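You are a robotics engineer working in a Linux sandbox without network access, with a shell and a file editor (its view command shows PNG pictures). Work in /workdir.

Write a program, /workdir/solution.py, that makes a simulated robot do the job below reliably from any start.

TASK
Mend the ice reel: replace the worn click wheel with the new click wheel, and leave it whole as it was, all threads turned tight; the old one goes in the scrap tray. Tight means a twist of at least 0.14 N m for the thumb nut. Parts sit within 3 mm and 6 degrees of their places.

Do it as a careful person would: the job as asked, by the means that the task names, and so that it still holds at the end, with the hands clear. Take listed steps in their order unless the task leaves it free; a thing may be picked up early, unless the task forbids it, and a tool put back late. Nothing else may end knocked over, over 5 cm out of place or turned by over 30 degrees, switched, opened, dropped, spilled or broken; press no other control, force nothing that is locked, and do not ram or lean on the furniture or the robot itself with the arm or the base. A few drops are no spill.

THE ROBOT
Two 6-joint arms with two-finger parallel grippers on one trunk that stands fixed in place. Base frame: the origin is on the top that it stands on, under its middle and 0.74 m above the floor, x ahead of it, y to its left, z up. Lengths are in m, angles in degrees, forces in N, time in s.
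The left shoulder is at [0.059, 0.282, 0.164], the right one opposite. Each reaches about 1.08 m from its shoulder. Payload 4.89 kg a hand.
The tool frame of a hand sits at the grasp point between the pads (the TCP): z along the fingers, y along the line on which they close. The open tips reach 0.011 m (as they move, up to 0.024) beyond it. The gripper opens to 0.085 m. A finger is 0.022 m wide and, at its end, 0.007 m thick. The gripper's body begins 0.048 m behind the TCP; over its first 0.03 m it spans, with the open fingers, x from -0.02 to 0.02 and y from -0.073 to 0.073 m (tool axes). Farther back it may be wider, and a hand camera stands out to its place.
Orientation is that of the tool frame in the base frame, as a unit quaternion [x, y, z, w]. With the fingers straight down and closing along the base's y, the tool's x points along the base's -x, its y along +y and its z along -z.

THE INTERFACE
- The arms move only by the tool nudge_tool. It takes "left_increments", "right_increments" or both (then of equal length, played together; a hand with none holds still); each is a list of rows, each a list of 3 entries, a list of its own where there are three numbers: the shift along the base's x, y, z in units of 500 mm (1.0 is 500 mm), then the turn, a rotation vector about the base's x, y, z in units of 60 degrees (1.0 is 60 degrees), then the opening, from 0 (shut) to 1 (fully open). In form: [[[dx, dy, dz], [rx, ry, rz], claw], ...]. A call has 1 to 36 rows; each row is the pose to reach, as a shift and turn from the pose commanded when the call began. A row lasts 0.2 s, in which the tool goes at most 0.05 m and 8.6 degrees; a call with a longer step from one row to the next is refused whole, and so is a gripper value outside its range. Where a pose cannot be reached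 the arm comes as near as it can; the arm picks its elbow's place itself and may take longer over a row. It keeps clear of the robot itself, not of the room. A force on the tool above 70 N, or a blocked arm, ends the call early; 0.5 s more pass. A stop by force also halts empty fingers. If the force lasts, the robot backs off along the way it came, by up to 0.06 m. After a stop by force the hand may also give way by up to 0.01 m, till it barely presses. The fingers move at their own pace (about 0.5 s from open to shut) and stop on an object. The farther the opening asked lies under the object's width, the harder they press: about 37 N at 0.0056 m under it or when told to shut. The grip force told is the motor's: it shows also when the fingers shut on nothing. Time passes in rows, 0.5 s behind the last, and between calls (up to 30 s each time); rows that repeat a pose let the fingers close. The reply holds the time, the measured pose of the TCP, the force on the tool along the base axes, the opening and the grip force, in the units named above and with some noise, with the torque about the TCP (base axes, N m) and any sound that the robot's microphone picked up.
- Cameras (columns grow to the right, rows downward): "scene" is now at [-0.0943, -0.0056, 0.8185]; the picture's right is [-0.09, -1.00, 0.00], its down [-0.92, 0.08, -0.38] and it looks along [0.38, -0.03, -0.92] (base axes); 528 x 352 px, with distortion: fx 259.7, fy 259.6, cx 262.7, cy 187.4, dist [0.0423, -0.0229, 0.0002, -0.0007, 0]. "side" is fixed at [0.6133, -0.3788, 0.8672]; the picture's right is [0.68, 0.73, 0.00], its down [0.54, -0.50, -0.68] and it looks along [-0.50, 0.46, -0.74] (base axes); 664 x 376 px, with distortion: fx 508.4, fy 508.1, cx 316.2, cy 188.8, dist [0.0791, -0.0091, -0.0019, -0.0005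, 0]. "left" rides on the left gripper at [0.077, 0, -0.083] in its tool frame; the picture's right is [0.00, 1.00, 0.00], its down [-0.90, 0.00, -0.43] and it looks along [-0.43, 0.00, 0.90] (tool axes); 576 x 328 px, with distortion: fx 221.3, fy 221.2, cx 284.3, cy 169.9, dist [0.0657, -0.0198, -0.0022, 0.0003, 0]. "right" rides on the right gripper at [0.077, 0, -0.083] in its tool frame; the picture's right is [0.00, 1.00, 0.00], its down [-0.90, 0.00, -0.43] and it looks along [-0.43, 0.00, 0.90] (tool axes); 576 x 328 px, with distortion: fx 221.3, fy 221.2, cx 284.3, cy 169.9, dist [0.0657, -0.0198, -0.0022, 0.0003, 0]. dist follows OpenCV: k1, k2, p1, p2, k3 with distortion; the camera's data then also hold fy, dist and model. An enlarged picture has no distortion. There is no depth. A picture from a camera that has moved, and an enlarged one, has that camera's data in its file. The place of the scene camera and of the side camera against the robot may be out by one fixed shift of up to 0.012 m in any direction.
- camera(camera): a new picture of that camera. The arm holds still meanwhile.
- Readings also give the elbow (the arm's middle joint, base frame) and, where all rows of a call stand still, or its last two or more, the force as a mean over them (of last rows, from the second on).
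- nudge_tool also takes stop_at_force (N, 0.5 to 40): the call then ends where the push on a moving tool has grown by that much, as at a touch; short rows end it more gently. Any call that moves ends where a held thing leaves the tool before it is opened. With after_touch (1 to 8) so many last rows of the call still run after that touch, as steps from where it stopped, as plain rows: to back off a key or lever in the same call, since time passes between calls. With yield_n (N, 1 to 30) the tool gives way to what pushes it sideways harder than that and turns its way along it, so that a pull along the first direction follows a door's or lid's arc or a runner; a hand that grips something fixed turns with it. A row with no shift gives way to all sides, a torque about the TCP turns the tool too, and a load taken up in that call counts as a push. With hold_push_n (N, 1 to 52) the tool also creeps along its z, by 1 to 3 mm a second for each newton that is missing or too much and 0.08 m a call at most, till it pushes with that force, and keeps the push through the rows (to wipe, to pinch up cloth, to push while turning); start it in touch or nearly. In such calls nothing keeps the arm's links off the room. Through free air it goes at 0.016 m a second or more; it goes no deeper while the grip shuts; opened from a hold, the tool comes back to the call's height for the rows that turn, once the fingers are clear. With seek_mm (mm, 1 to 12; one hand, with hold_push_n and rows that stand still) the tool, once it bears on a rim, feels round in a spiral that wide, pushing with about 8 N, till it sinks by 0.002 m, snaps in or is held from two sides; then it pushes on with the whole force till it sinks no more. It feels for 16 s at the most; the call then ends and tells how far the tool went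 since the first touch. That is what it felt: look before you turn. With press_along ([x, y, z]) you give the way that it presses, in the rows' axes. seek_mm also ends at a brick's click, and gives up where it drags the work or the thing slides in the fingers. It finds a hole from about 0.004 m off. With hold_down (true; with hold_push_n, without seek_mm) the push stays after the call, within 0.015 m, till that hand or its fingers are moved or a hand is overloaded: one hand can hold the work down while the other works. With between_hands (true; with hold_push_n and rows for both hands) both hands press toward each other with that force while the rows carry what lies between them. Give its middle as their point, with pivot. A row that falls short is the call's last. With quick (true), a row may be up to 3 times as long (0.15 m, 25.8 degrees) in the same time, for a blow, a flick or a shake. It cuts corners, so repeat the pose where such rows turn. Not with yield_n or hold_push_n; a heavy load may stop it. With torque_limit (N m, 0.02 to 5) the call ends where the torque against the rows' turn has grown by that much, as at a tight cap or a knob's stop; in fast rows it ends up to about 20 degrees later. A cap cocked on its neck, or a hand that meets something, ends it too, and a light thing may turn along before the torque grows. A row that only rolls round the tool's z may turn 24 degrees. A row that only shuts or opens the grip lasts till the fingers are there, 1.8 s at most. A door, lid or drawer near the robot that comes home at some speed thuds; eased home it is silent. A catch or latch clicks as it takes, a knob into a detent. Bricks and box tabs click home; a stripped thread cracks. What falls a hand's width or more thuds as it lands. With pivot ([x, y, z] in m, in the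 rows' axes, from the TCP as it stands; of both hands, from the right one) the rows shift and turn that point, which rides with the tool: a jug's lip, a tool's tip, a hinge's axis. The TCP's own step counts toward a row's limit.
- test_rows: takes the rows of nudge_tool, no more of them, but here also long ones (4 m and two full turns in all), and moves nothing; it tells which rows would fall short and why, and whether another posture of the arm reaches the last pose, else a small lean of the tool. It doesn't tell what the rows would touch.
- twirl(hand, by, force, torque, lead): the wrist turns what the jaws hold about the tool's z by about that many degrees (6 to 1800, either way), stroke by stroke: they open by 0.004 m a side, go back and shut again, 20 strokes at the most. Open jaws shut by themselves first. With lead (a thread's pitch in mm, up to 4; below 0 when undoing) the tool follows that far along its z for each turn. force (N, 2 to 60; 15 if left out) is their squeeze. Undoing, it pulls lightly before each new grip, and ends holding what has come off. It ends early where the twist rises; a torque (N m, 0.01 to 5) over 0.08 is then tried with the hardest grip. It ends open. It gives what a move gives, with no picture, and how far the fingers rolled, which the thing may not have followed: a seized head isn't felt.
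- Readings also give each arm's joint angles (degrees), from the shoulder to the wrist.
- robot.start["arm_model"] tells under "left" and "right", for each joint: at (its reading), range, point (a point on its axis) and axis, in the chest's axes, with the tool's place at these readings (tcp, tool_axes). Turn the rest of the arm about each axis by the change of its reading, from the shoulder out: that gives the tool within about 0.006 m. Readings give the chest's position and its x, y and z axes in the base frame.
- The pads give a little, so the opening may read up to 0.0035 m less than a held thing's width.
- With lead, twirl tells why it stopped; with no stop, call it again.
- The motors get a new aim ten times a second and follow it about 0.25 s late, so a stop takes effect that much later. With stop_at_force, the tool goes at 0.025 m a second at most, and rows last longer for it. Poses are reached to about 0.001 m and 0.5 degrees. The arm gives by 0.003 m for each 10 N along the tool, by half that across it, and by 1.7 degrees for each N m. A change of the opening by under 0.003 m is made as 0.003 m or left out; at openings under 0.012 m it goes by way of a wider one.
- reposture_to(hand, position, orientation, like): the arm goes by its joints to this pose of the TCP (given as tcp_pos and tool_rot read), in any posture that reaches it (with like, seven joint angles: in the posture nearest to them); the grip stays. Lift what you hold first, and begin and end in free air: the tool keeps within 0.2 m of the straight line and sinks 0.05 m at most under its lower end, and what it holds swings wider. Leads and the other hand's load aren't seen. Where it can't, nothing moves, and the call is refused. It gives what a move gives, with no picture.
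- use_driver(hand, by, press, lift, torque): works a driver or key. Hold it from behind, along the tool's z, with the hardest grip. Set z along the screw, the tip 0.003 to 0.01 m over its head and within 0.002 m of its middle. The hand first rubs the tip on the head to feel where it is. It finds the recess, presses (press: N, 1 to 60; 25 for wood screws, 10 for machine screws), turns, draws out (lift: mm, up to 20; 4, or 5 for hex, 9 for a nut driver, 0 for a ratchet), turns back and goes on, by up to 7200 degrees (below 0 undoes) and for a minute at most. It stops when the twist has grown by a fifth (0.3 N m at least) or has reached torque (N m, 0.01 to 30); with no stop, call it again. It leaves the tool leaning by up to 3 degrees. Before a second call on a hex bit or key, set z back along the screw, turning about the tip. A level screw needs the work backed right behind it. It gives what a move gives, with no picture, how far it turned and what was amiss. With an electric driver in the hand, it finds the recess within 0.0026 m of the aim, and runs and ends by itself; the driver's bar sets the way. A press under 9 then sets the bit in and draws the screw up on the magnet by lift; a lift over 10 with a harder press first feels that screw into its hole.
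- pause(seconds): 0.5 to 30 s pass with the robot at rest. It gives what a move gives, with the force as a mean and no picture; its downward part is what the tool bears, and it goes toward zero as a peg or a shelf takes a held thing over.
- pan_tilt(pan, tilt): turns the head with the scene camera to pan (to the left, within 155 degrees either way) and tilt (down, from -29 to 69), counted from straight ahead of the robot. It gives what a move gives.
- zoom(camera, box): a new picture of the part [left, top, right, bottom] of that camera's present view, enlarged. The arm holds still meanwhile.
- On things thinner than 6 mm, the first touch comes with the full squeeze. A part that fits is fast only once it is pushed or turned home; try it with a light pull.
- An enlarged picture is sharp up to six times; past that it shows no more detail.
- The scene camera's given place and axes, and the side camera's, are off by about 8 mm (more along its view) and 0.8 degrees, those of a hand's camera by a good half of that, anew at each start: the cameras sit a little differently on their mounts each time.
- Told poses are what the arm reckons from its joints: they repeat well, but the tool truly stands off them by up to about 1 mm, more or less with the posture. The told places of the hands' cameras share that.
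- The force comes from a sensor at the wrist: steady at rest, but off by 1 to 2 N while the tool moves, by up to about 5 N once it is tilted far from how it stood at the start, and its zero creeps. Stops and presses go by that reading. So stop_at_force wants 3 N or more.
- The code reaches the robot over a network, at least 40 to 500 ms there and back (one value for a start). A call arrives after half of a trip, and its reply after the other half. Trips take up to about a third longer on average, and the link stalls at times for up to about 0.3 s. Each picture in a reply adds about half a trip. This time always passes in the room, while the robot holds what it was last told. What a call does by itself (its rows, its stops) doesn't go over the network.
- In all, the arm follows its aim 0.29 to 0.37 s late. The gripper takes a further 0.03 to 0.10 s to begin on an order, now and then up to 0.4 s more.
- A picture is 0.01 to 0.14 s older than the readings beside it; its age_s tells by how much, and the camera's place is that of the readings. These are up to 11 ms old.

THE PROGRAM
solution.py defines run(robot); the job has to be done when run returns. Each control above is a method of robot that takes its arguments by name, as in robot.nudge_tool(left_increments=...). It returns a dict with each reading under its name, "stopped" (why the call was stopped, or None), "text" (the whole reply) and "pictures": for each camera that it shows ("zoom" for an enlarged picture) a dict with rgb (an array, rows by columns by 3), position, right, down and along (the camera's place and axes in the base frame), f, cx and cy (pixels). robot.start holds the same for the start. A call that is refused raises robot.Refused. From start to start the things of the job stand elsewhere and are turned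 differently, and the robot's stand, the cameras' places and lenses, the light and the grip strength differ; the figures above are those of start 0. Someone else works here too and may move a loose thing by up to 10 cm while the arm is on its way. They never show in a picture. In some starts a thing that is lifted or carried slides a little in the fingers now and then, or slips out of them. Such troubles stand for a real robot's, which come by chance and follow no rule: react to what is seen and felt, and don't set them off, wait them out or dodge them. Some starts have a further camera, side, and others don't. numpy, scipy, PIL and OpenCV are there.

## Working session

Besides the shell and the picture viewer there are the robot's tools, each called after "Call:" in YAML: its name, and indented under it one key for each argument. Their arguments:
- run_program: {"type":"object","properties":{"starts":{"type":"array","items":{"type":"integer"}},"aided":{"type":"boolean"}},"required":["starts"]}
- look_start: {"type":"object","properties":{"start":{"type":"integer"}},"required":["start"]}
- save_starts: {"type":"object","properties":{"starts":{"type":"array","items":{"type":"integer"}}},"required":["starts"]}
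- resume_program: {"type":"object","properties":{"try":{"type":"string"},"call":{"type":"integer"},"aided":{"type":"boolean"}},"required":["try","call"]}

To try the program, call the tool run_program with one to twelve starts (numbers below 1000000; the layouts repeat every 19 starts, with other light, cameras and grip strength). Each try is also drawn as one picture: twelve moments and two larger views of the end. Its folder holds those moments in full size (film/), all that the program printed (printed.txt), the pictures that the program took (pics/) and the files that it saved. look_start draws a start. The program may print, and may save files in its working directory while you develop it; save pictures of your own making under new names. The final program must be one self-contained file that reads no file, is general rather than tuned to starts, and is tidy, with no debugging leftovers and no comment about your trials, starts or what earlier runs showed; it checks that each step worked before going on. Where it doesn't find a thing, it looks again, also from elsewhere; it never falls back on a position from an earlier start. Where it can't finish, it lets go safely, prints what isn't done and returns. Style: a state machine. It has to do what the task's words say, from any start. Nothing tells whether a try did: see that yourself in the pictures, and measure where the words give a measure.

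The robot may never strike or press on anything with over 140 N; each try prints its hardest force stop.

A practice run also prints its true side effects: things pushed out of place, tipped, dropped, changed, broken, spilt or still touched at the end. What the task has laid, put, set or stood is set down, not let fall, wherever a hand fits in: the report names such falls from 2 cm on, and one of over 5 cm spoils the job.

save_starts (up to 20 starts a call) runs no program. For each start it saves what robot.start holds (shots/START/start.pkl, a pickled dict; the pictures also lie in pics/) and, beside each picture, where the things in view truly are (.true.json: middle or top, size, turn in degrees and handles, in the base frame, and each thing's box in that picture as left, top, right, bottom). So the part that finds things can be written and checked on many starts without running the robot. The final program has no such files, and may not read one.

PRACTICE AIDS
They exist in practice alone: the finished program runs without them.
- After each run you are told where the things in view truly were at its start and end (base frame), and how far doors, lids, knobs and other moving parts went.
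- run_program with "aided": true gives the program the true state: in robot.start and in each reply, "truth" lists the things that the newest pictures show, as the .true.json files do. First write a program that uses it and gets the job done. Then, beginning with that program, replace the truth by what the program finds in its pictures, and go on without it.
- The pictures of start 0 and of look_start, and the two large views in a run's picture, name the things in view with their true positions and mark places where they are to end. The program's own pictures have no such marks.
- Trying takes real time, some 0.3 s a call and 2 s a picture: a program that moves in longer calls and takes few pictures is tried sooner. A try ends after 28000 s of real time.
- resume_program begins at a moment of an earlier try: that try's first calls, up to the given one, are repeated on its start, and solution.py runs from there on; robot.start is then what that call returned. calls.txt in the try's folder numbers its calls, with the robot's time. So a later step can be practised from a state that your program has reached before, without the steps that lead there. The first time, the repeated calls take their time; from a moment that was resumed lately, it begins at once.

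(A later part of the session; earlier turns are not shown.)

```bash
cd /workdir && ls && cat build.sh && wc -l src/*.py && cat src/a_model.py src/b_vision.py
```

```text
__pycache__
build.sh
dev
pics
runs
shots
solution.py
src
src_v1
start0
#!/bin/sh
cd /workdir
cat src/a_model.py src/b_vision.py src/c_arm.py src/d_job.py src/e_job.py > solution.py
[ "$1" = dev ] && cat dev/hook.py >> solution.py
[ -n "$2" ] && cat "$2" >> solution.py
python3 -m py_compile solution.py && wc -l solution.py
  183 src/a_model.py
  359 src/b_vision.py
  290 src/c_arm.py
  117 src/d_job.py
  609 src/e_job.py
 1558 total
"""Mend the ice reel.

The thumb nut, the drag collar and the spool come off the spindle and are set aside, the worn
click wheel goes into the scrap tray, and the stack is rebuilt on the new click wheel. One arm
works at a time and the other is swung out of its way. All places come from the hand cameras.

Lengths are in m and angles in degrees. A hand's pose is (x, y, z, yaw, lean): at yaw 0 and lean 0
the fingers point down and close along y, and lean tips the hand about that closing line.
"""
import enum
import itertools
from dataclasses import dataclass

import cv2
import numpy as np
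from scipy.optimize import least_squares
from scipy.spatial.transform import Rotation

# ------------------------------------------------------------------------------------------------
# The things of the job
# ------------------------------------------------------------------------------------------------

SPINDLE_TOP = 0.094
THREAD_START = 0.0923                       # height of the nut's foot where it takes the thread
THREAD_PITCH_MM = 1.0
TIGHT = 0.14                                # N m
TOOTH_PITCH = 20.0
TOOTH = ((-3.5, 0.0163), (3.5, 0.0163), (6.4, 0.019), (13.6, 0.019), (16.5, 0.0163))  # gap, tooth
GAP_AT_PAWL = -3.0                          # from the rod's heading to a gap between the teeth
KNOB_ORBIT = 0.022
TRAY_HALF, TRAY_WALL, TRAY_FLOOR, TRAY_RIM = np.array([0.060, 0.0475]), 0.0055, 0.004, 0.024
LEAFLET_HALF_WIDTH, LEAFLET_HALF_DEPTH = 0.21, 0.0965
LEAFLET_RIDGE, LEAFLET_HEIGHT = 0.053, 0.265


class Place(enum.Enum):
    SPINDLE = enum.auto()
    TABLE = enum.auto()
    HAND = enum.auto()
    TRAY = enum.auto()
    UNKNOWN = enum.auto()


@dataclass(eq=False)
class Part:
    """A round part with a bore, and what is known of its whereabouts."""
    name: str
    tone: str
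    radius: float
    height: float
    seat: float                             # height of its foot on the spindle
    rims: tuple                             # its circular edges: (radius, depth under the top)
    toothed: bool = False
    place: Place = Place.SPINDLE
    foot: np.ndarray = None                 # middle of its underside, as last known


def make_parts():
    bore = ((0.0043, 0),)
    return (
        Part("thumb nut", "black", 0.0137, 0.016, 0.085,
             ((0.0136, 0.0013), (0.0112, 0), (0.0051, 0), (0.0043, 0.001))),
        Part("drag collar", "blue", 0.014, 0.011, 0.074,
             ((0.014, 0.0008), (0.0133, 0), (0.0051, 0), (0.0043, 0.0008))),
        Part("spool", "red", 0.029, 0.022, 0.052, ((0.029, 0), (0.0052, 0))),
        Part("worn click wheel", "yellow", 0.019, 0.010, 0.042, bore, True),
        Part("new click wheel", "white", 0.019, 0.010, 0.042, bore, True, Place.UNKNOWN),
    )


KNOB = Part("crank knob", "black", 0.0043, 0.012, 0.022, ((0.0043, 0.0005), (0.0043, 0.012)))


class Trouble(Exception):
    """A step did not work, and may be tried again."""


# ------------------------------------------------------------------------------------------------
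# Geometry
# ------------------------------------------------------------------------------------------------

UP = np.array([0.0, 0.0, 1.0])
FINGERS_DOWN = Rotation.from_quat([0, 1, 0, 0])


def wrap(angle, period=360.0):
    return (angle + period / 2) % period - period / 2


def heading(angle):
    """Level unit vector(s) at that angle from the x axis."""
    a = np.radians(angle)
    return np.stack([np.cos(a), np.sin(a), np.zeros_like(a)], axis=-1)


def bearing(vector):
    return np.degrees(np.arctan2(vector[1], vector[0]))


def attitude(pose):
    return Rotation.from_euler("yz", [pose[4], pose[3]], degrees=True) * FINGERS_DOWN


def at_height(pose, z):
    return np.array([pose[0], pose[1], z, *pose[3:]])


def grid(*axes):
    return np.stack(np.meshgrid(*axes, indexing="ij"), axis=-1).reshape(-1, len(axes))


def spread(half, count):
    return np.linspace(-half, half, count)


def ring(radius, z, count):
    return radius * heading(np.arange(count) * 360.0 / count) + z * UP


def drum(foot, radius, height):
    """Points round the lower and the upper edge of an upright cylinder."""
    return foot + np.vstack([ring(radius, z, 20) for z in (0.0, height)])


def outline(half, z, count):
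    """Points round a level rectangle."""
    t = spread(1.0, count)
    sides = np.vstack([grid(t, [-1, 1]), grid([-1, 1], t[1:-1])])
    return np.column_stack([sides * half, np.full(len(sides), z)])


def placed(points, poses):
    """Points of a thing at each of its poses (x, y, yaw): an array [pose, point, xyz]."""
    poses = np.atleast_2d(poses)
    ahead, left = heading(poses[:, 2])[:, None], heading(poses[:, 2] + 90)[:, None]
    origin = (poses * [1, 1, 0])[:, None]
    return origin + points[:, :1] * ahead + points[:, 1:2] * left + points[:, 2:] * UP


def local(points, pose):
    """Points in the frame of a thing that stands at (x, y, yaw)."""
    shifted = points - [pose[0], pose[1], 0]
    return shifted @ np.array([heading(pose[2]), heading(pose[2] + 90), UP]).T


def box_distance(points, low, high):
    out = np.maximum(np.subtract(low, points), np.subtract(points, high))
    return np.linalg.norm(np.maximum(out, 0), axis=-1) + np.minimum(out.max(axis=-1), 0)


def post_distance(points, centre, radius, top):
    """Distance from an upright cylinder that stands on the table."""
    side = np.linalg.norm(points[:, :2] - centre[:2], axis=-1) - radius
    out = np.column_stack([side, points[:, 2] - top])
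    return np.linalg.norm(np.maximum(out, 0), axis=-1) + np.minimum(out.max(axis=-1), 0)


def tip_reach(opening):
    """How far the finger tips stand beyond the TCP."""
    return float(np.interp(opening, [0.014, 0.028, 0.038, 0.058, 0.070, 0.085],
                           [0.0241, 0.0236, 0.0228, 0.0193, 0.0161, 0.011]))


def finger_blocks(opening):
    """Points on the pad, link and knuckle of each finger, in the tool frame."""
    tip, pad = tip_reach(opening), opening / 2
    knuckle = max(pad + 0.031, 0.062)
    for side in (-1, 1):
        yield grid(spread(0.011, 3), side * np.array([pad, pad + 0.0075]),
                   tip - np.linspace(0, 0.038, 5))
        yield grid(spread(0.014, 3), [side * (pad + 0.008), side * (pad + 0.022)],
                   tip - np.linspace(0.024, 0.056, 4))
        yield grid(spread(0.02, 3), side * np.linspace(0.02, knuckle, 4), [-0.048, -0.063, -0.078])


def hand_spheres(opening):
    """The gripper with its camera as spheres (x, y, z, radius) in the tool frame."""
    fingers = np.vstack(list(finger_blocks(opening)))
    body = [(0, 0, -0.060, 0.024), (0, 0, -0.10, 0.046), (0, 0, -0.14, 0.046),
            (0.052, 0, -0.108, 0.018), (0.083, 0, -0.093, 0.029),
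            (-0.045, 0, -0.078, 0.024), (-0.045, 0, -0.105, 0.024)]
    return np.vstack([np.column_stack([fingers, np.zeros(len(fingers))]), body])


# ------------------------------------------------------------------------------------------------
# Seeing
# ------------------------------------------------------------------------------------------------

TABLE_X, TABLE_Y = (0.0, 0.66), (-0.64, 0.42)       # where things are looked for

TONES = {                                   # of the logarithms of red, green and blue
    "red": lambda r, g, b: r - g,
    "yellow": lambda r, g, b: np.minimum(r, g) - b,
    "green": lambda r, g, b: g - np.maximum(r, b),
    "blue": lambda r, g, b: b - r,
    "white": lambda r, g, b: np.minimum(np.minimum(r, g), b),
    "black": lambda r, g, b: -np.maximum(np.maximum(r, g), b),
}


def pick(image, pixels):
    """The image's values at pixels [row, column, xy]; NaN outside the picture."""
    at = np.clip(pixels, -1e4, 1e4).astype(np.float32)
    return cv2.remap(image, at, None, cv2.INTER_LINEAR, borderValue=(np.nan,) * 4)


class View:
    """A picture with its camera, corrected by how that camera sits on its mount."""

    def __init__(self, picture, mount=np.zeros(6)):
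        self.picture = picture
        told = np.array([picture["right"], picture["down"], picture["along"]], float)
        told = Rotation.from_matrix(told).as_matrix()
        self.position = np.asarray(picture["position"], float) + mount[:3] @ told
        self.axes = Rotation.from_rotvec(mount[3:]).as_matrix() @ told
        self.hidden = np.zeros(picture["rgb"].shape[:2], np.uint8)

    def pixels(self, points):
        p = (np.asarray(points) - self.position) @ self.axes.T
        depth = np.maximum(p[..., 2], 1e-3)
        x, y = p[..., 0] / depth, p[..., 1] / depth
        if self.picture.get("dist") is not None:
            k1, k2, p1, p2, k3 = self.picture["dist"]
            r2 = np.minimum(x * x + y * y, 2.5)
            gain = 1 + r2 * (k1 + r2 * (k2 + r2 * k3))
            x, y = (x * gain + 2 * p1 * x * y + p2 * (r2 + 2 * x * x),
                    y * gain + 2 * p2 * x * y + p1 * (r2 + 2 * y * y))
        f = self.picture["f"]
        return np.stack([self.picture["cx"] + f * x,
                         self.picture["cy"] + self.picture.get("fy", f) * y], axis=-1)

    def scale(self, point):
        """Pixels for each metre at that point."""
        return self.picture["f"] / ((point - self.position) @ self.axes[2])

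    def hide(self, points):
        """Leaves out of all searches what the hull of these points covers."""
        corners = np.clip(self.pixels(points), -5000, 5000).astype(np.int32)
        cv2.fillConvexPoly(self.hidden, cv2.convexHull(corners), 1)

    def sample(self, image, points):
        return pick(image, self.pixels(points))

    def logs(self, blur):
        smooth = cv2.GaussianBlur(self.picture["rgb"].astype(np.float32), (0, 0), blur)
        return np.log(smooth + 15)

    def tone(self, name):
        image = TONES[name](*cv2.split(self.logs(0.8)))
        if name not in ("white", "black"):
            image = np.maximum(image, min(np.median(image), 0.2))
        image[self.hidden > 0] = np.nan
        return image

    def edges(self, blur):
        """Edge directions as (cos, sin) of twice the angle, of length 1 on any clear edge."""
        logs = self.logs(blur)
        gx, gy = cv2.Sobel(logs, -1, 1, 0), cv2.Sobel(logs, -1, 0, 1)
        xx, yy, xy = (gx * gx).sum(axis=2), (gy * gy).sum(axis=2), (gx * gy).sum(axis=2)
        size = 2 * int(1.5 * blur + 1) + 1
        peak = cv2.dilate(xx + yy, np.ones((size, size), np.uint8))
        floor = 3 * np.median(xx + yy) + (0.15 / blur) ** 2
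        return np.dstack([xx - yy, 2 * xy]) / (peak + floor)[..., None].astype(np.float32)


def contrast(view, image, inside, outside, poses):
    """For each pose, how far the tone at most inside points exceeds that at most outside ones."""
    def quantile(points, chunk, share):
        values = np.sort(view.sample(image, placed(points, chunk)), axis=1)
        seen = np.isfinite(values).sum(axis=1)
        picked = values[np.arange(len(chunk)), (share * np.maximum(seen - 1, 0)).astype(int)]
        return np.where(seen > 0.55 * len(points), picked, np.nan)

    def rate(chunk):
        return sum(quantile(inside, chunk, share) - quantile(outside, chunk, 1 - share)
                   for share in (0.15, 0.3, 0.5)) / 3

    chunks = np.array_split(poses, len(poses) // 4000 + 1)
    return np.nan_to_num(np.concatenate([rate(chunk) for chunk in chunks]), nan=-9.0)


def mean_contrast(view, image, inside, outside, poses):
    """Like contrast, but smooth in the pose, for homing in."""
    def mean(points):
        values = view.sample(image, placed(points, poses))
        return np.nansum(values, axis=1) / np.maximum(np.isfinite(values).sum(axis=1), 1)
    return mean(inside) - mean(outside)


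def home_in(rate, pose, steps, rounds=4):
    """Climbs to the best rated pose nearby, on ever finer grids."""
    steps = np.array(steps, float)
    for _ in range(rounds):
        poses = pose + grid(*[spread(3 * s, 7) if s else [0.0] for s in steps])
        pose, steps = poses[np.argmax(rate(poses))], steps / 2
    return pose


def area(x_range, y_range, step, yaws=(0.0,)):
    return grid(np.arange(*x_range, step), np.arange(*y_range, step), yaws)


def peaks(poses, rating, floor, apart, count):
    """The best rated poses above a floor, no two of them closer than so far."""
    rating, found = rating.copy(), []
    while len(found) < count and rating.max() > floor:
        found.append(poses[np.argmax(rating)])
        rating[np.linalg.norm(poses[:, :2] - found[-1][:2], axis=1) < apart] = -np.inf
    return found


def spot_discs(view, part, foot_z, poses, count):
    """The likeliest places of a part's foot among the poses, going by its colour."""
    top = foot_z + part.height
    inside = np.vstack([ring(share * part.radius, top, 12) for share in (0.55, 0.8)])
    outside = ring(part.radius + 0.004, top, 24)
    rating = contrast(view, view.tone(part.tone), inside, outside, poses)
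    return [at_height(pose, foot_z) for pose in peaks(poses, rating, 0.08, 1.5 * part.radius, count)]


def has_tone(view, part, foot):
    """Whether the top of a part whose foot is there shows its colour."""
    face = ring(0.7 * part.radius, part.height, 24) + foot
    tones = {name: np.nanmedian(view.sample(view.tone(name), face[None])) for name in TONES}
    hue = max(("red", "yellow", "blue"), key=tones.get)
    if part.tone in ("white", "black"):
        return tones[hue] < 0.45 and (tones["white"] > 4.65) == (part.tone == "white")
    return tones[part.tone] > 0.35


def edge_marks(part):
    """Short strokes along a part's edges, from the middle of its top: [stroke, end, xyz]."""
    lines = []
    for radius, depth in part.rims:
        lines.append(ring(radius, -depth, 60 if radius > 0.01 else 24))
    if part.toothed:
        corners = np.array([radius * heading(start + angle)
                            for start in np.arange(0, 360, TOOTH_PITCH) for angle, radius in TOOTH])
        lines.append(np.delete(corners, np.s_[len(TOOTH) - 1::len(TOOTH)], axis=0))
    marks = []
    for line in lines:
        along = np.roll(line, -1, axis=0) - line
        middle = line + along / 2
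        marks.append(np.stack([middle - along / 20, middle + along / 20], axis=1))
    return np.vstack(marks)


def slides(*shifts):
    return [[*shift, 0, 0, 0] for shift in shifts]


def turns(*rotations):
    return [[0, 0, 0, *rotation] for rotation in rotations]


def level(reach):
    """The freedom to lie anywhere so far round a place, at one height."""
    return slides((reach, 0, 0), (0, reach, 0))


@dataclass
class Fit:
    """Where a picture shows a part."""
    view: View
    foot: np.ndarray
    axis: np.ndarray
    spin: float                             # heading of a gap between the teeth
    match: float

    @property
    def tilt(self):
        return np.degrees(np.arccos(min(self.axis[2], 1.0)))


def fit_part(view, part, foot, freedoms):
    """Lays a part's edges on those of a picture, starting upright with its foot there.

    Each freedom is the largest shift and turn (a rotation vector) to try, either way.
    """
    freedoms = np.array(freedoms + (turns(TOOTH_PITCH / 2 * UP) if part.toothed else []), float)
    marks, count = edge_marks(part), len(freedoms)

    def shape(params):
        change = params @ freedoms
        return (foot + part.height * UP + change[:, :3],
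                Rotation.from_rotvec(change[:, 3:], degrees=True).as_matrix())

    def strokes(params):
        tops, rotations = shape(params)
        points = tops[:, None] + marks.reshape(-1, 3) @ rotations.transpose(0, 2, 1)
        ends = view.pixels(points).reshape(len(params), -1, 2, 2)
        along = ends[:, :, 1] - ends[:, :, 0]
        return ends.mean(axis=2), along / np.linalg.norm(along, axis=2, keepdims=True)

    def match(edges, params):
        at, along = strokes(params)
        seen = np.nan_to_num(pick(edges, at))
        x, y = along[..., 0], along[..., 1]
        return np.maximum(seen[..., 0] * (y * y - x * x) - seen[..., 1] * 2 * x * y, -0.1).mean(axis=1)

    at, along = strokes(np.vstack([np.zeros(count), 0.01 * np.eye(count)]))
    shift = (at[1:] - at[0]) / 0.01
    across = shift[..., 0] * along[0, :, 1] - shift[..., 1] * along[0, :, 0]
    metric = across @ across.T / len(marks)         # squared pixels that the edges move
    reaches, step = np.sqrt(np.diag(metric)), 1.5
    while np.prod(2 * np.round(reaches / step) + 1) > 8000:
        step *= 1.15
    coarse = grid(*[spread(1.0 if n else 0.0, 2 * int(n) + 1) for n in np.round(reaches / step)])
    blurred, sharp = view.edges(max(1.2, 0.8 * step)), view.edges(1.2)
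    rating = np.concatenate([match(blurred, c) for c in np.array_split(coarse, 8) if len(c)])

    values, vectors = np.linalg.eigh(metric + 4 * step ** 2 * np.eye(count))
    pattern = grid(*[[0, -1, 1]] * count) / np.sqrt(values) @ vectors.T
    best, best_match = None, -1.0
    for params in [np.zeros(count), *coarse[np.argsort(-rating)[:6]]]:
        stride = step / 2
        while stride > 0.1:
            tried = np.clip(params + stride * pattern, -1.2, 1.2)
            matches = match(blurred if stride > 1.5 else sharp, tried)
            if matches.max() < matches[0] + 1e-4:
                stride /= 2
            params = tried[np.argmax(matches)]
        if matches.max() > best_match:
            best, best_match = params, float(matches.max())
    (top,), (rotation,) = shape(best[None])
    return Fit(view, top - part.height * rotation[:, 2], rotation[:, 2], bearing(rotation[:, 0]),
               best_match)


def find_rod(view):
    """The spindle's place and the heading of the rod's tip (x, y, yaw), or None.

    It goes by the red spool, the tan board under it and the thin red blank.
    """
    red, tan = view.tone("red"), view.tone("yellow")
    flange = np.vstack([ring(radius, 0.074, 16) for radius in (0.019, 0.025)])
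    round_flange = ring(0.035, 0.074, 16)
    lengths = np.r_[np.linspace(-0.148, -0.05, 8), 0.06, 0.073]
    board = grid(lengths, [-0.027, -0.02, 0.02, 0.027], [0.013])
    round_board = np.vstack([grid(lengths, [-0.05, -0.04, 0.04, 0.05], [0.006]),
                             grid([0.09, 0.1], [-0.024, -0.014, 0.014, 0.024], [0.006])])
    blank = grid(np.linspace(0.09, 0.20, 24), [0.0], [0.03])
    round_blank = grid(np.linspace(0.09, 0.20, 12), [-0.008, 0.008], [0.03])

    def rate(poses):
        return (mean_contrast(view, red, flange, round_flange, poses)
                + mean_contrast(view, tan, board, round_board, poses)
                + mean_contrast(view, red, blank, round_blank, poses))

    places = area(TABLE_X, TABLE_Y, 0.006)
    spools = peaks(places, mean_contrast(view, red, flange, round_flange, places), 0.1, 0.03, 8)
    if not spools:
        return None
    poses = np.vstack([grid([x], [y], np.arange(-180, 180, 3.0)) for x, y, _ in spools])
    rating = contrast(view, tan, board, round_board, poses)
    pose = home_in(rate, poses[np.argmax(rating + rate(poses))], (0.002, 0.002, 1.0))
    whole = np.isfinite(view.sample(tan, placed(board, pose))).mean() > 0.85
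    return pose if whole and contrast(view, tan, board, round_board, pose[None])[0] > 0.1 else None


def leaflet_face(across, up):
    """Points of the leaflet's face, by their shares of its half width and of its height."""
    shares = grid(across, up)
    depth = -LEAFLET_HALF_DEPTH + shares[:, 1] * (LEAFLET_HALF_DEPTH + LEAFLET_RIDGE)
    return np.column_stack([depth, shares[:, 0] * LEAFLET_HALF_WIDTH,
                            shares[:, 1] * LEAFLET_HEIGHT])


def find_leaflet(view):
    """The pose (x, y, yaw) of the standing leaflet, going by the blank margin of its face."""
    def border(margin):
        sides = 1 + margin / LEAFLET_HALF_WIDTH
        return np.vstack([leaflet_face(spread(0.92, 14), [-margin / LEAFLET_HEIGHT]),
                          leaflet_face([-sides, sides], np.linspace(0.06, 0.6, 7))])

    image = view.tone("white")
    poses = area((0.36, 0.78), (-0.4, 0.4), 0.012, np.arange(-45, 46, 4))
    rating = contrast(view, image, border(-0.02), border(0.02), poses)
    if rating.max() < 0.15:
        return None
    return home_in(lambda p: mean_contrast(view, image, np.vstack([border(-0.003), border(-0.01)]),
                                           np.vstack([border(0.003), border(0.01)]), p),
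                   poses[np.argmax(rating)], (0.005, 0.005, 1.5))


def find_tray(view):
    """The pose (x, y, yaw) of the green scrap tray, or None."""
    image = view.tone("green")
    size = int(0.05 * view.picture["f"] / view.position[2]) | 1
    seen = np.nan_to_num(image, nan=np.nanmedian(image))
    image = cv2.morphologyEx(seen, cv2.MORPH_CLOSE, np.ones((size, size), np.uint8)) + 0 * image
    inside = np.vstack([outline(TRAY_HALF - gap, TRAY_RIM, 5) for gap in (0.007, 0.022)])
    outside = outline(TRAY_HALF + 0.012, TRAY_RIM, 7)
    poses = area(TABLE_X, TABLE_Y, 0.01, np.arange(0, 180, 15))
    rating = contrast(view, image, inside, outside, poses)
    if rating.max() < 0.08:
        return None
    rim = np.vstack([outline(TRAY_HALF - gap, TRAY_RIM, 11) for gap in (0.002, 0.005)])
    around = np.vstack([outline(TRAY_HALF + gap, TRAY_RIM, 11) for gap in (0.002, 0.006)])
    return home_in(lambda p: mean_contrast(view, image, rim, around, p),
                   poses[np.argmax(rating)], (0.004, 0.004, 4))


def knob_heading(view, foot):
    """The heading of the crank knob on a spool whose foot is there, or None."""
    def mean(tone, z):
        points = ring(0.8 * KNOB.radius, z, 12) + [KNOB_ORBIT, 0, foot[2] + KNOB.seat]
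        values = view.sample(view.tone(tone), placed(points, poses))
        return np.nan_to_num(values, nan=np.nanmedian(values)).mean(axis=1)

    poses = grid([foot[0]], [foot[1]], np.arange(-180, 180, 1.0))
    rating = mean("black", 0.0005) + mean("black", KNOB.height) - mean("red", 0.0005)
    if not rating.max() > np.median(rating) + 0.8:
        return None
    rough = poses[np.argmax(rating), 2]
    fit = fit_part(view, KNOB, foot + KNOB_ORBIT * heading(rough) + KNOB.seat * UP,
                   slides(0.004 * heading(rough + 90), 0.0004 * heading(rough)))
    return bearing(fit.foot - foot)


def solve_mount(sightings, guess):
    """How a camera sits on its mount, from sightings (picture, place seen) of one fixed point.

    Gives the mount, the point (whose height is known) and the misfit that is left.
    """
    def seen_from(view, point):
        return view.axes @ (point - view.position)

    def misfits(unknown):
        point = np.array([*unknown[6:], guess[2]])
        rows = []
        for picture, seen in sightings:
            miss = seen_from(View(picture, unknown[:6]), point) - seen
            sight = seen / np.linalg.norm(seen)
            rows.append(miss - 0.75 * (miss @ sight) * sight)
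        return np.concatenate(rows)

    prior = np.array([0.005] * 3 + [0.008] * 3)
    fit = least_squares(lambda u: np.concatenate([misfits(u) / 0.00015, u[:6] / prior]),
                        np.array([0.0] * 6 + [*guess[:2]]), loss="soft_l1", x_scale=0.001)
    return fit.x[:6], np.array([*fit.x[6:], guess[2]]), float(np.median(np.abs(misfits(fit.x))))
```

```bash
cd /workdir && cat src/c_arm.py src/d_job.py
```

```text
# ------------------------------------------------------------------------------------------------
# The arms
# ------------------------------------------------------------------------------------------------

FULL_OPENING = 0.085
ROW_SHIFT, ROW_TURN, ROW_TIME = 0.5, 60.0, 0.2      # units of a row, and its duration
UPPER_ARM, FOREARM, WRIST_OFFSET, WRIST_ASIDE, HAND_LENGTH = 0.425, 0.392, 0.1, 0.134, 0.242
YAW_RANGE = 160.0                                   # about the direction in which the arm points
CAMERA_PLACE = np.array([0.077, 0.0, -0.083])
CAMERA_AXES = np.array([[0, 1, 0], [-0.9025, 0, -0.4307], [-0.4307, 0, 0.9025]])


def chain(start, end, radius, count):
    return np.column_stack([np.linspace(start, end, count), np.full(count, radius)])


def sphere_gap(some, others):
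    apart = np.linalg.norm(some[:, None, :3] - others[:, :3], axis=-1)
    return (apart - some[:, None, 3] - others[:, 3]).min()


class Arm:
    """One arm with its gripper and its hand camera."""

    def __init__(self, robot, readings, side):
        self.robot, self.readings, self.side = robot, readings, side
        self.handed = 1 if side == "right" else -1
        self.shoulder = np.add(readings["chest position"], readings["arm_model"][side]["point"][0])
        self.lens = robot.start["pictures"][side]
        self.mount = np.zeros(6)            # how the camera really sits on the hand
        self.axis = None                    # where this arm finds the spindle
        self.opening = FULL_OPENING
        self.pose = self.aim = None         # the pose last asked for, and its rotation
        self.take_stock()

    # Readings

    def read(self, name):
        return np.array(self.readings[f"{self.side}_{name}"], float)

    @property
    def tcp(self):
        return self.read("tcp_pos")

    @property
    def width(self):
        return float(self.read("grip_width"))

    @property
    def rotation(self):
        return Rotation.from_quat(self.read("tool_rot"))

    def call(self, control, **arguments):
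        reply = getattr(self.robot, control)(**arguments)
        self.readings.update(reply)
        return reply

    def take_stock(self):
        """Takes the measured pose as the one asked for, after a call that ended on its own."""
        yaw, lean, _ = (self.rotation * FINGERS_DOWN.inv()).as_euler("ZYX", degrees=True)
        joints = self.read("joint angles")
        by_joints = self.handed * (joints[0] - joints[6])
        self.pose = np.array([*self.tcp, by_joints + wrap(yaw - by_joints), lean])
        self.aim = self.rotation

    # Kinematics

    def azimuth(self, point):
        """The direction in which the arm points with its wrist over that point."""
        out = point[:2] - self.shoulder[:2]
        aside = min(WRIST_ASIDE / np.linalg.norm(out), 1.0)
        return bearing(out) - self.handed * np.degrees(np.arcsin(aside))

    def posed(self, point, yaw, lean=0.0):
        """The pose at that point, with the yaw counted so that the wrist is nearest its middle."""
        azimuth = self.azimuth(point)
        return np.array([*point, azimuth + wrap(yaw - azimuth), lean])

    def swung(self, azimuth, reach, z):
        """The pose with the arm pointing that way, and the wrist in its middle."""
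        out = reach * heading(azimuth) + self.handed * WRIST_ASIDE * heading(azimuth + 90)
        return np.array([*(self.shoulder + out)[:2], z, azimuth, 0.0])

    def links(self, pose):
        """Spheres of the arm's near links, forearm and wrist at a pose; None if out of reach."""
        along = attitude(pose).apply(UP)
        wrist = pose[:3] - HAND_LENGTH * along
        azimuth = self.azimuth(wrist)
        ahead, left = heading(azimuth), heading(azimuth + 90)
        roll_axis = np.cross(along, left)
        knee = wrist - WRIST_OFFSET * roll_axis / np.linalg.norm(roll_axis)
        reach, rise = (knee - self.shoulder) @ ahead, knee[2] - self.shoulder[2]
        span = np.hypot(reach, rise)
        if (reach < 0.02 or not 0.135 < span < UPPER_ARM + FOREARM - 0.012
                or abs(pose[3] - azimuth) > YAW_RANGE + 5):
            return None
        lift = np.arctan2(rise, reach) + np.arccos(
            (UPPER_ARM ** 2 + span ** 2 - FOREARM ** 2) / (2 * UPPER_ARM * span))
        elbow = self.shoulder + UPPER_ARM * (np.cos(lift) * ahead + np.sin(lift) * UP)
        aside = self.handed * WRIST_ASIDE * left
        near = np.vstack([chain(self.shoulder * [1, 1, 0], self.shoulder, 0.068, 4),
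                          chain(self.shoulder, self.shoulder + 1.2 * aside, 0.068, 4),
                          chain(self.shoulder + aside, elbow + aside, 0.058, 9),
                          chain(elbow, elbow + 1.2 * aside, 0.064, 4)])
        far = np.vstack([chain(knee - 1.1 * aside, knee, 0.046, 4), chain(knee, wrist, 0.046, 3),
                         chain(wrist - 0.02 * along, wrist + 0.09 * along, 0.044, 4)])
        return near, chain(elbow, knee - aside, 0.046, 9), far

    # Moving

    def steps(self, waypoints, stride, turn):
        """Poses from the present one through the waypoints, no farther apart than asked."""
        poses, last = [], self.pose
        for pose in waypoints:
            change = pose - last
            count = max(np.linalg.norm(change[:3]) / stride, np.linalg.norm(change[3:]) / turn)
            count = max(int(np.ceil(count - 1e-9)), 1)
            poses += [last + change * (k + 1) / count for k in range(count)]
            last = pose
        return poses

    def rows(self, poses):
        rows, last = [], np.zeros(3)
        for pose in poses:
            turn = (attitude(pose) * self.aim.inv()).as_rotvec(degrees=True)
            other_way = turn * (1 - 360 / max(np.linalg.norm(turn), 1e-9))
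            last = min(turn, other_way, key=lambda t: np.linalg.norm(t - last))
            rows.append([((pose[:3] - self.pose[:3]) / ROW_SHIFT).tolist(),
                         (last / ROW_TURN).tolist(), self.opening / FULL_OPENING])
        return {f"{self.side}_increments": rows}

    def can_follow(self, waypoints):
        reply = self.robot.test_rows(**self.rows(self.steps(waypoints, 0.15, 45.0)))
        return "would fall short" not in reply["text"]

    def play(self, poses, **options):
        """Plays poses as rows. Gives why that ended early, or None."""
        while poses:
            batch, poses = poses[:20], poses[20:]
            start = self.pose
            reply = self.call("nudge_tool", **self.rows(batch), **options)
            self.pose, self.aim = batch[-1], attitude(batch[-1])
            upright = np.allclose(np.delete(np.array(batch) - start, 2, axis=1), 0)
            astray = (np.linalg.norm(self.tcp - self.pose[:3]) > 0.004
                      or (self.rotation * self.aim.inv()).magnitude() > np.radians(4))
            if reply["stopped"] or astray:
                if upright and np.linalg.norm((self.tcp - self.pose[:3])[:2]) < 0.001:
                    self.pose = at_height(self.pose, self.tcp[2])
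                else:
                    self.take_stock()
                return reply["stopped"] or "the arm fell short"
        return None

    def move(self, *waypoints, speed=0.2):
        """Moves through free air."""
        poses = self.steps(waypoints, speed * ROW_TIME, 8.0)
        stopped = self.play(poses + poses[-1:])
        if stopped:
            raise Trouble(f"a move ended early ({stopped})")

    def feel(self, z, speed, force=5.0):
        """Moves straight up or down to a height; tells whether a touch ended that."""
        poses = self.steps([at_height(self.pose, z)], speed * ROW_TIME, 8.0)
        return self.play(poses, stop_at_force=force) is not None

    def rise(self, z, speed=0.1):
        self.move(at_height(self.pose, max(self.pose[2], z)), speed=speed)

    def swing(self, inward, reach, z):
        """Rises, and swings round at that reach until it points so far toward the other arm."""
        self.take_stock()
        self.rise(z - 0.06, speed=0.2)
        azimuths = np.linspace(self.azimuth(self.pose), self.handed * inward, 12)
        self.move(*[self.swung(azimuth, reach, z) for azimuth in azimuths], speed=0.24)

    def wriggle(self, force, reach_mm):
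        """Pushes down, and feels round for the way in."""
        self.play([self.pose] * 2, hold_push_n=force, seek_mm=reach_mm)
        self.take_stock()

    def settle(self):
        """Takes out what is left between the pose asked for and the measured one."""
        wanted = self.pose
        for _ in range(4):
            miss = wanted[:3] - self.tcp
            if np.linalg.norm(miss[:2]) < 0.00035:
                return
            self.pose = wanted - np.append(0.7 * miss, [0, 0])
            self.move(wanted)

    def set_opening(self, opening):
        """Opens or shuts the fingers, and gives the width at which they end."""
        self.opening = min(opening, FULL_OPENING)
        self.play([self.pose] * 5)
        return self.width

    def twirl(self, **arguments):
        reply = self.call("twirl", hand=self.side, **arguments)
        self.take_stock()
        gripping = self.read("finger_force") > 5
        self.opening = 0.0 if gripping else self.width
        return reply

    # Seeing

    def from_tool(self, points):
        return self.tcp + self.rotation.apply(points)

    def to_tool(self, points):
        return self.rotation.inv().apply(points - self.tcp)

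    def look(self, point=None, half=0.0):
        """The hand camera's whole view, or that of so many metres round a point, enlarged."""
        right, down, along = self.rotation.apply(CAMERA_AXES)
        place = dict(position=self.from_tool(CAMERA_PLACE), right=right, down=down, along=along)
        if point is None:
            picture = self.robot.camera(camera=self.side)["pictures"][self.side]
        else:
            whole = View(self.lens | place, self.mount)
            size = np.array(self.lens["rgb"].shape[1::-1])
            span = min(max(half * whole.scale(point), 28), size[1] // 2) * size / size[1]
            middle = np.clip(whole.pixels(point), span, size - span)
            box = [int(round(v)) for v in (*(middle - span), *(middle + span))]
            picture = self.robot.zoom(camera=self.side, box=box)["pictures"]["zoom"]
        picture = picture | place
        view = View(picture, self.mount)
        for block in finger_blocks(self.width):
            view.hide(self.from_tool(block))
        return view


# ------------------------------------------------------------------------------------------------
# What stands on the table
# ------------------------------------------------------------------------------------------------

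class Room:
    """The things that an arm has to keep clear of. All count as solid down to the table."""

    def __init__(self, parts):
        self.parts = parts
        self.rod = self.leaflet = self.tray = None      # each (x, y, yaw) once found
        self.knob = None                                # heading of the spool's crank knob
        self.bumps = []                                 # places where something unseen was met

    def distance(self, points, but=None):
        """How far each point lies from the nearest thing, leaving out one part."""
        def step(centre, radius, top):
            """Like a post, but the fingers are meant to pass close over its top."""
            gap = post_distance(points, centre, radius, top)
            return np.where(points[:, 2] < top, gap, np.maximum(gap, 0.02))

        gaps = [box_distance(points, (-0.10, -0.05, 0), (0.085, 0.05, 0.135)),      # camera post
                box_distance(points, (-0.12, -0.025, 0), (0.025, 0.025, 0.9))]
        gaps += [post_distance(points, bump, 0.03, 0.035) for bump in self.bumps]
        if self.rod is not None:
            p = local(points, self.rod)
            gaps += [box_distance(p, (-0.156, -0.033, 0), (0.081, 0.033, 0.013)),   # board
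                     box_distance(p, (-0.176, -0.015, 0), (-0.035, 0.015, 0.042)),  # handle
                     box_distance(p, (0.0, -0.015, 0), (0.055, 0.015, 0.036)),      # reel seat
                     box_distance(p, (0.0, -0.004, 0), (0.218, 0.004, 0.038)),      # blank
                     box_distance(p, (0.019, -0.002, 0), (0.031, 0.002, 0.05)),     # pawl
                     post_distance(points, self.rod, 0.004, SPINDLE_TOP),
                     step(self.rod, 0.032, 0.042)]                                  # reel back
        if self.leaflet is not None:
            p = local(points, self.leaflet)
            normal = np.array([-LEAFLET_HEIGHT, 0, LEAFLET_HALF_DEPTH + LEAFLET_RIDGE])
            face = (p + [LEAFLET_HALF_DEPTH, 0, 0]) @ normal / np.linalg.norm(normal)
            corner = np.array([LEAFLET_HALF_DEPTH, LEAFLET_HALF_WIDTH, LEAFLET_HEIGHT])
            gaps.append(np.maximum(face, box_distance(p, -corner, corner)) - 0.006)
        if self.tray is not None:
            p = local(points, self.tray)
            hollow = (TRAY_HALF - TRAY_WALL - np.abs(p[:, :2])).min(axis=1)
            block = box_distance(p, (*-TRAY_HALF, 0), (*TRAY_HALF, TRAY_RIM))
            gaps.append(np.maximum(block, hollow) - 0.002)
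        for part in self.parts:
            if part is but or part.place in (Place.HAND, Place.UNKNOWN):
                continue
            top = part.foot[2] + part.height
            if part.place is Place.SPINDLE:
                gaps.append(step(part.foot, part.radius, top))
            else:
                gaps.append(post_distance(points, part.foot, part.radius, top))
            if part.name == "spool":
                knob = part.foot + KNOB_ORBIT * heading(self.knob)
                gaps.append(post_distance(points, knob, KNOB.radius, top + KNOB.height))
        return np.min(gaps, axis=0)

    def in_tray(self, point):
        return self.tray is not None and np.all(np.abs(local(point, self.tray)[:2]) < TRAY_HALF)


# ------------------------------------------------------------------------------------------------
# Planning
# ------------------------------------------------------------------------------------------------

HIGH = 0.40                 # height of the TCP over everything on the table
TRAVEL = 0.15               # ... and over all but the leaflet
HOVER = 0.06                # from where a part is sighted, over its grip
PARKED_AZIMUTH = 160.0      # outward, of the arm that does not work
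PARKED_REACH = 0.45
TIP_GAP = 0.0015            # between the finger tips and what a part stands on
NUT_TIP_GAP = 0.0035        # ... so that they pass over the crank knob while the nut turns


def opening_for(part):
    return min(2 * part.radius + 0.016, FULL_OPENING)


def usual_hold(part):
    """A part's foot in the tool frame, when it was taken as planned."""
    return (tip_reach(2 * part.radius) + (NUT_TIP_GAP if part.name == "thumb nut" else TIP_GAP)) * UP


def holding_at(arm, held, foot, yaw, lean=0.0):
    """The pose that puts the foot of a part, held so, at that place."""
    return arm.posed(foot - attitude([0, 0, 0, yaw, lean]).apply(held), yaw, lean)


class Planner:
    """Finds poses and ways that keep clear of the room. A ranking is (merit, pose), best first."""

    def __init__(self, arms, room):
        self.arms, self.room = arms, room

    def clearance(self, arm, pose, opening, part=None, held=None):
        """The least gap that the arm leaves at a pose; below 0 it can't be there.

        The part is the one to be taken, or with held the one that is carried.
        """
        links = arm.links(pose)
        if links is None:
            return -1.0
        near, forearm, wrist = links
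        hand = hand_spheres(opening)
        if held is not None:
            load = drum(held, part.radius, -part.height)
            hand = np.vstack([hand, np.column_stack([load, np.zeros(len(load))])])
        hand[:, :3] = pose[:3] + attitude(pose).apply(hand[:, :3])
        moving = np.vstack([hand, wrist, forearm])
        margin = np.where(moving[:, 3] > 0, moving[:, 3] + 0.006, 0)
        other = next(a for a in self.arms if a is not arm)
        parked = other.swung(-other.handed * PARKED_AZIMUTH, PARKED_REACH, HIGH)
        return min((self.room.distance(moving[:, :3], part) - margin).min(),
                   sphere_gap(np.vstack([hand, wrist]), near) - 0.008,
                   sphere_gap(moving, other.links(parked)[0]) - 0.008)

    def rank(self, arm, poses, opening, part, held=None):
        """The ranking of those poses that can be reached from above."""
        ranking = []
        for pose in poses:
            gap = self.clearance(arm, pose, opening, part, held)
            if gap > 0 and self.clearance(arm, at_height(pose, max(TRAVEL, pose[2] + HOVER)),
                                          opening, part) > 0:
                twist = abs(pose[3] - arm.azimuth(pose))
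                ranking.append((min(gap, 0.018) - 0.0009 * abs(pose[4]) - 1e-5 * twist, pose))
        return sorted(ranking, key=lambda entry: -entry[0])

    def grips(self, arm, part, foot, leans=(0,)):
        """The ranking of poses in which the fingers stand round a part whose foot is there."""
        poses = []
        for yaw, lean in grid(np.arange(0, 360, 15), leans):
            along = attitude([0, 0, 0, yaw, lean]).apply(UP)
            reach = tip_reach(2 * part.radius)
            gap = usual_hold(part)[2] - reach + 0.011 * abs(np.sin(np.radians(lean)))
            poses.append(arm.posed(foot + gap * UP + 0.004 * (UP + along) - reach * along, yaw, lean))
        return self.rank(arm, poses, opening_for(part), part)

    def tray_poses(self, arm, part, held):
        """The ranking of poses that put a part down on the tray's floor."""
        tray = self.room.tray
        spots = placed(grid(spread(0.03, 9), spread(0.018, 5), [TRAY_FLOOR]), tray)[0]
        poses = []
        for spot in peaks(spots, self.room.distance(spots, part), part.radius, 0.012, 4):
            for turn, lean in grid(np.arange(0, 360, 22.5), [0, 10, 18, 26, -10, -18, -26]):
                foot = spot + part.radius * abs(np.sin(np.radians(lean))) * UP
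                poses.append(holding_at(arm, held, foot, tray[2] + turn, lean))
        return self.rank(arm, poses, 2 * part.radius + 0.01, part, held)

    def free_poses(self, arm, part, held, lean):
        """The ranking of poses that put a part down on a free spot of the table near the reel."""
        spots = area((0.15, 0.5), (-0.3, 0.3), 0.015)
        free = np.min([self.room.distance(spots + z * UP, part) for z in (0.005, 0.03)], axis=0)
        for other in self.arms:
            free = np.minimum(free, np.linalg.norm((spots - other.shoulder)[:, :2], axis=1) - 0.28)
        merit = (np.minimum(free - part.radius, 0.055)
                 - 0.08 * np.linalg.norm((spots - self.room.rod)[:, :2], axis=1))
        merit[[self.room.in_tray(spot) for spot in spots]] = -1.0
        ranking = []
        for k in np.argsort(-merit)[:24:3]:
            poses = [holding_at(arm, held, spots[k], yaw, lean) for yaw in range(0, 360, 30)]
            ranking += [(m + 0.5 * merit[k], pose)
                        for m, pose in self.rank(arm, poses, opening_for(part), part, held)[:3]]
        return sorted(ranking, key=lambda entry: -entry[0])

    def route(self, arm, pose, then=()):
        """Waypoints up, across and down to a pose, from which the arm can go on; or None."""
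        for z, detour in itertools.product((TRAVEL, 0.22, 0.33, HIGH), (False, True)):
            across = [at_height(end, max(end[2], z)) for end in (arm.pose, pose)]
            if detour:
                across.insert(1, arm.posed(np.array([0.3, 0.0, z]), (arm.pose[3] + pose[3]) / 2))
            path = [a + (b - a) * t for a, b in zip(across, across[1:])
                    for t in np.linspace(0, 1, 16)]
            if (all(self.clearance(arm, p, arm.width) > 0 for p in path[1:])
                    and arm.can_follow([*across, pose, *then])):
                return [*across, pose]
        return None
```

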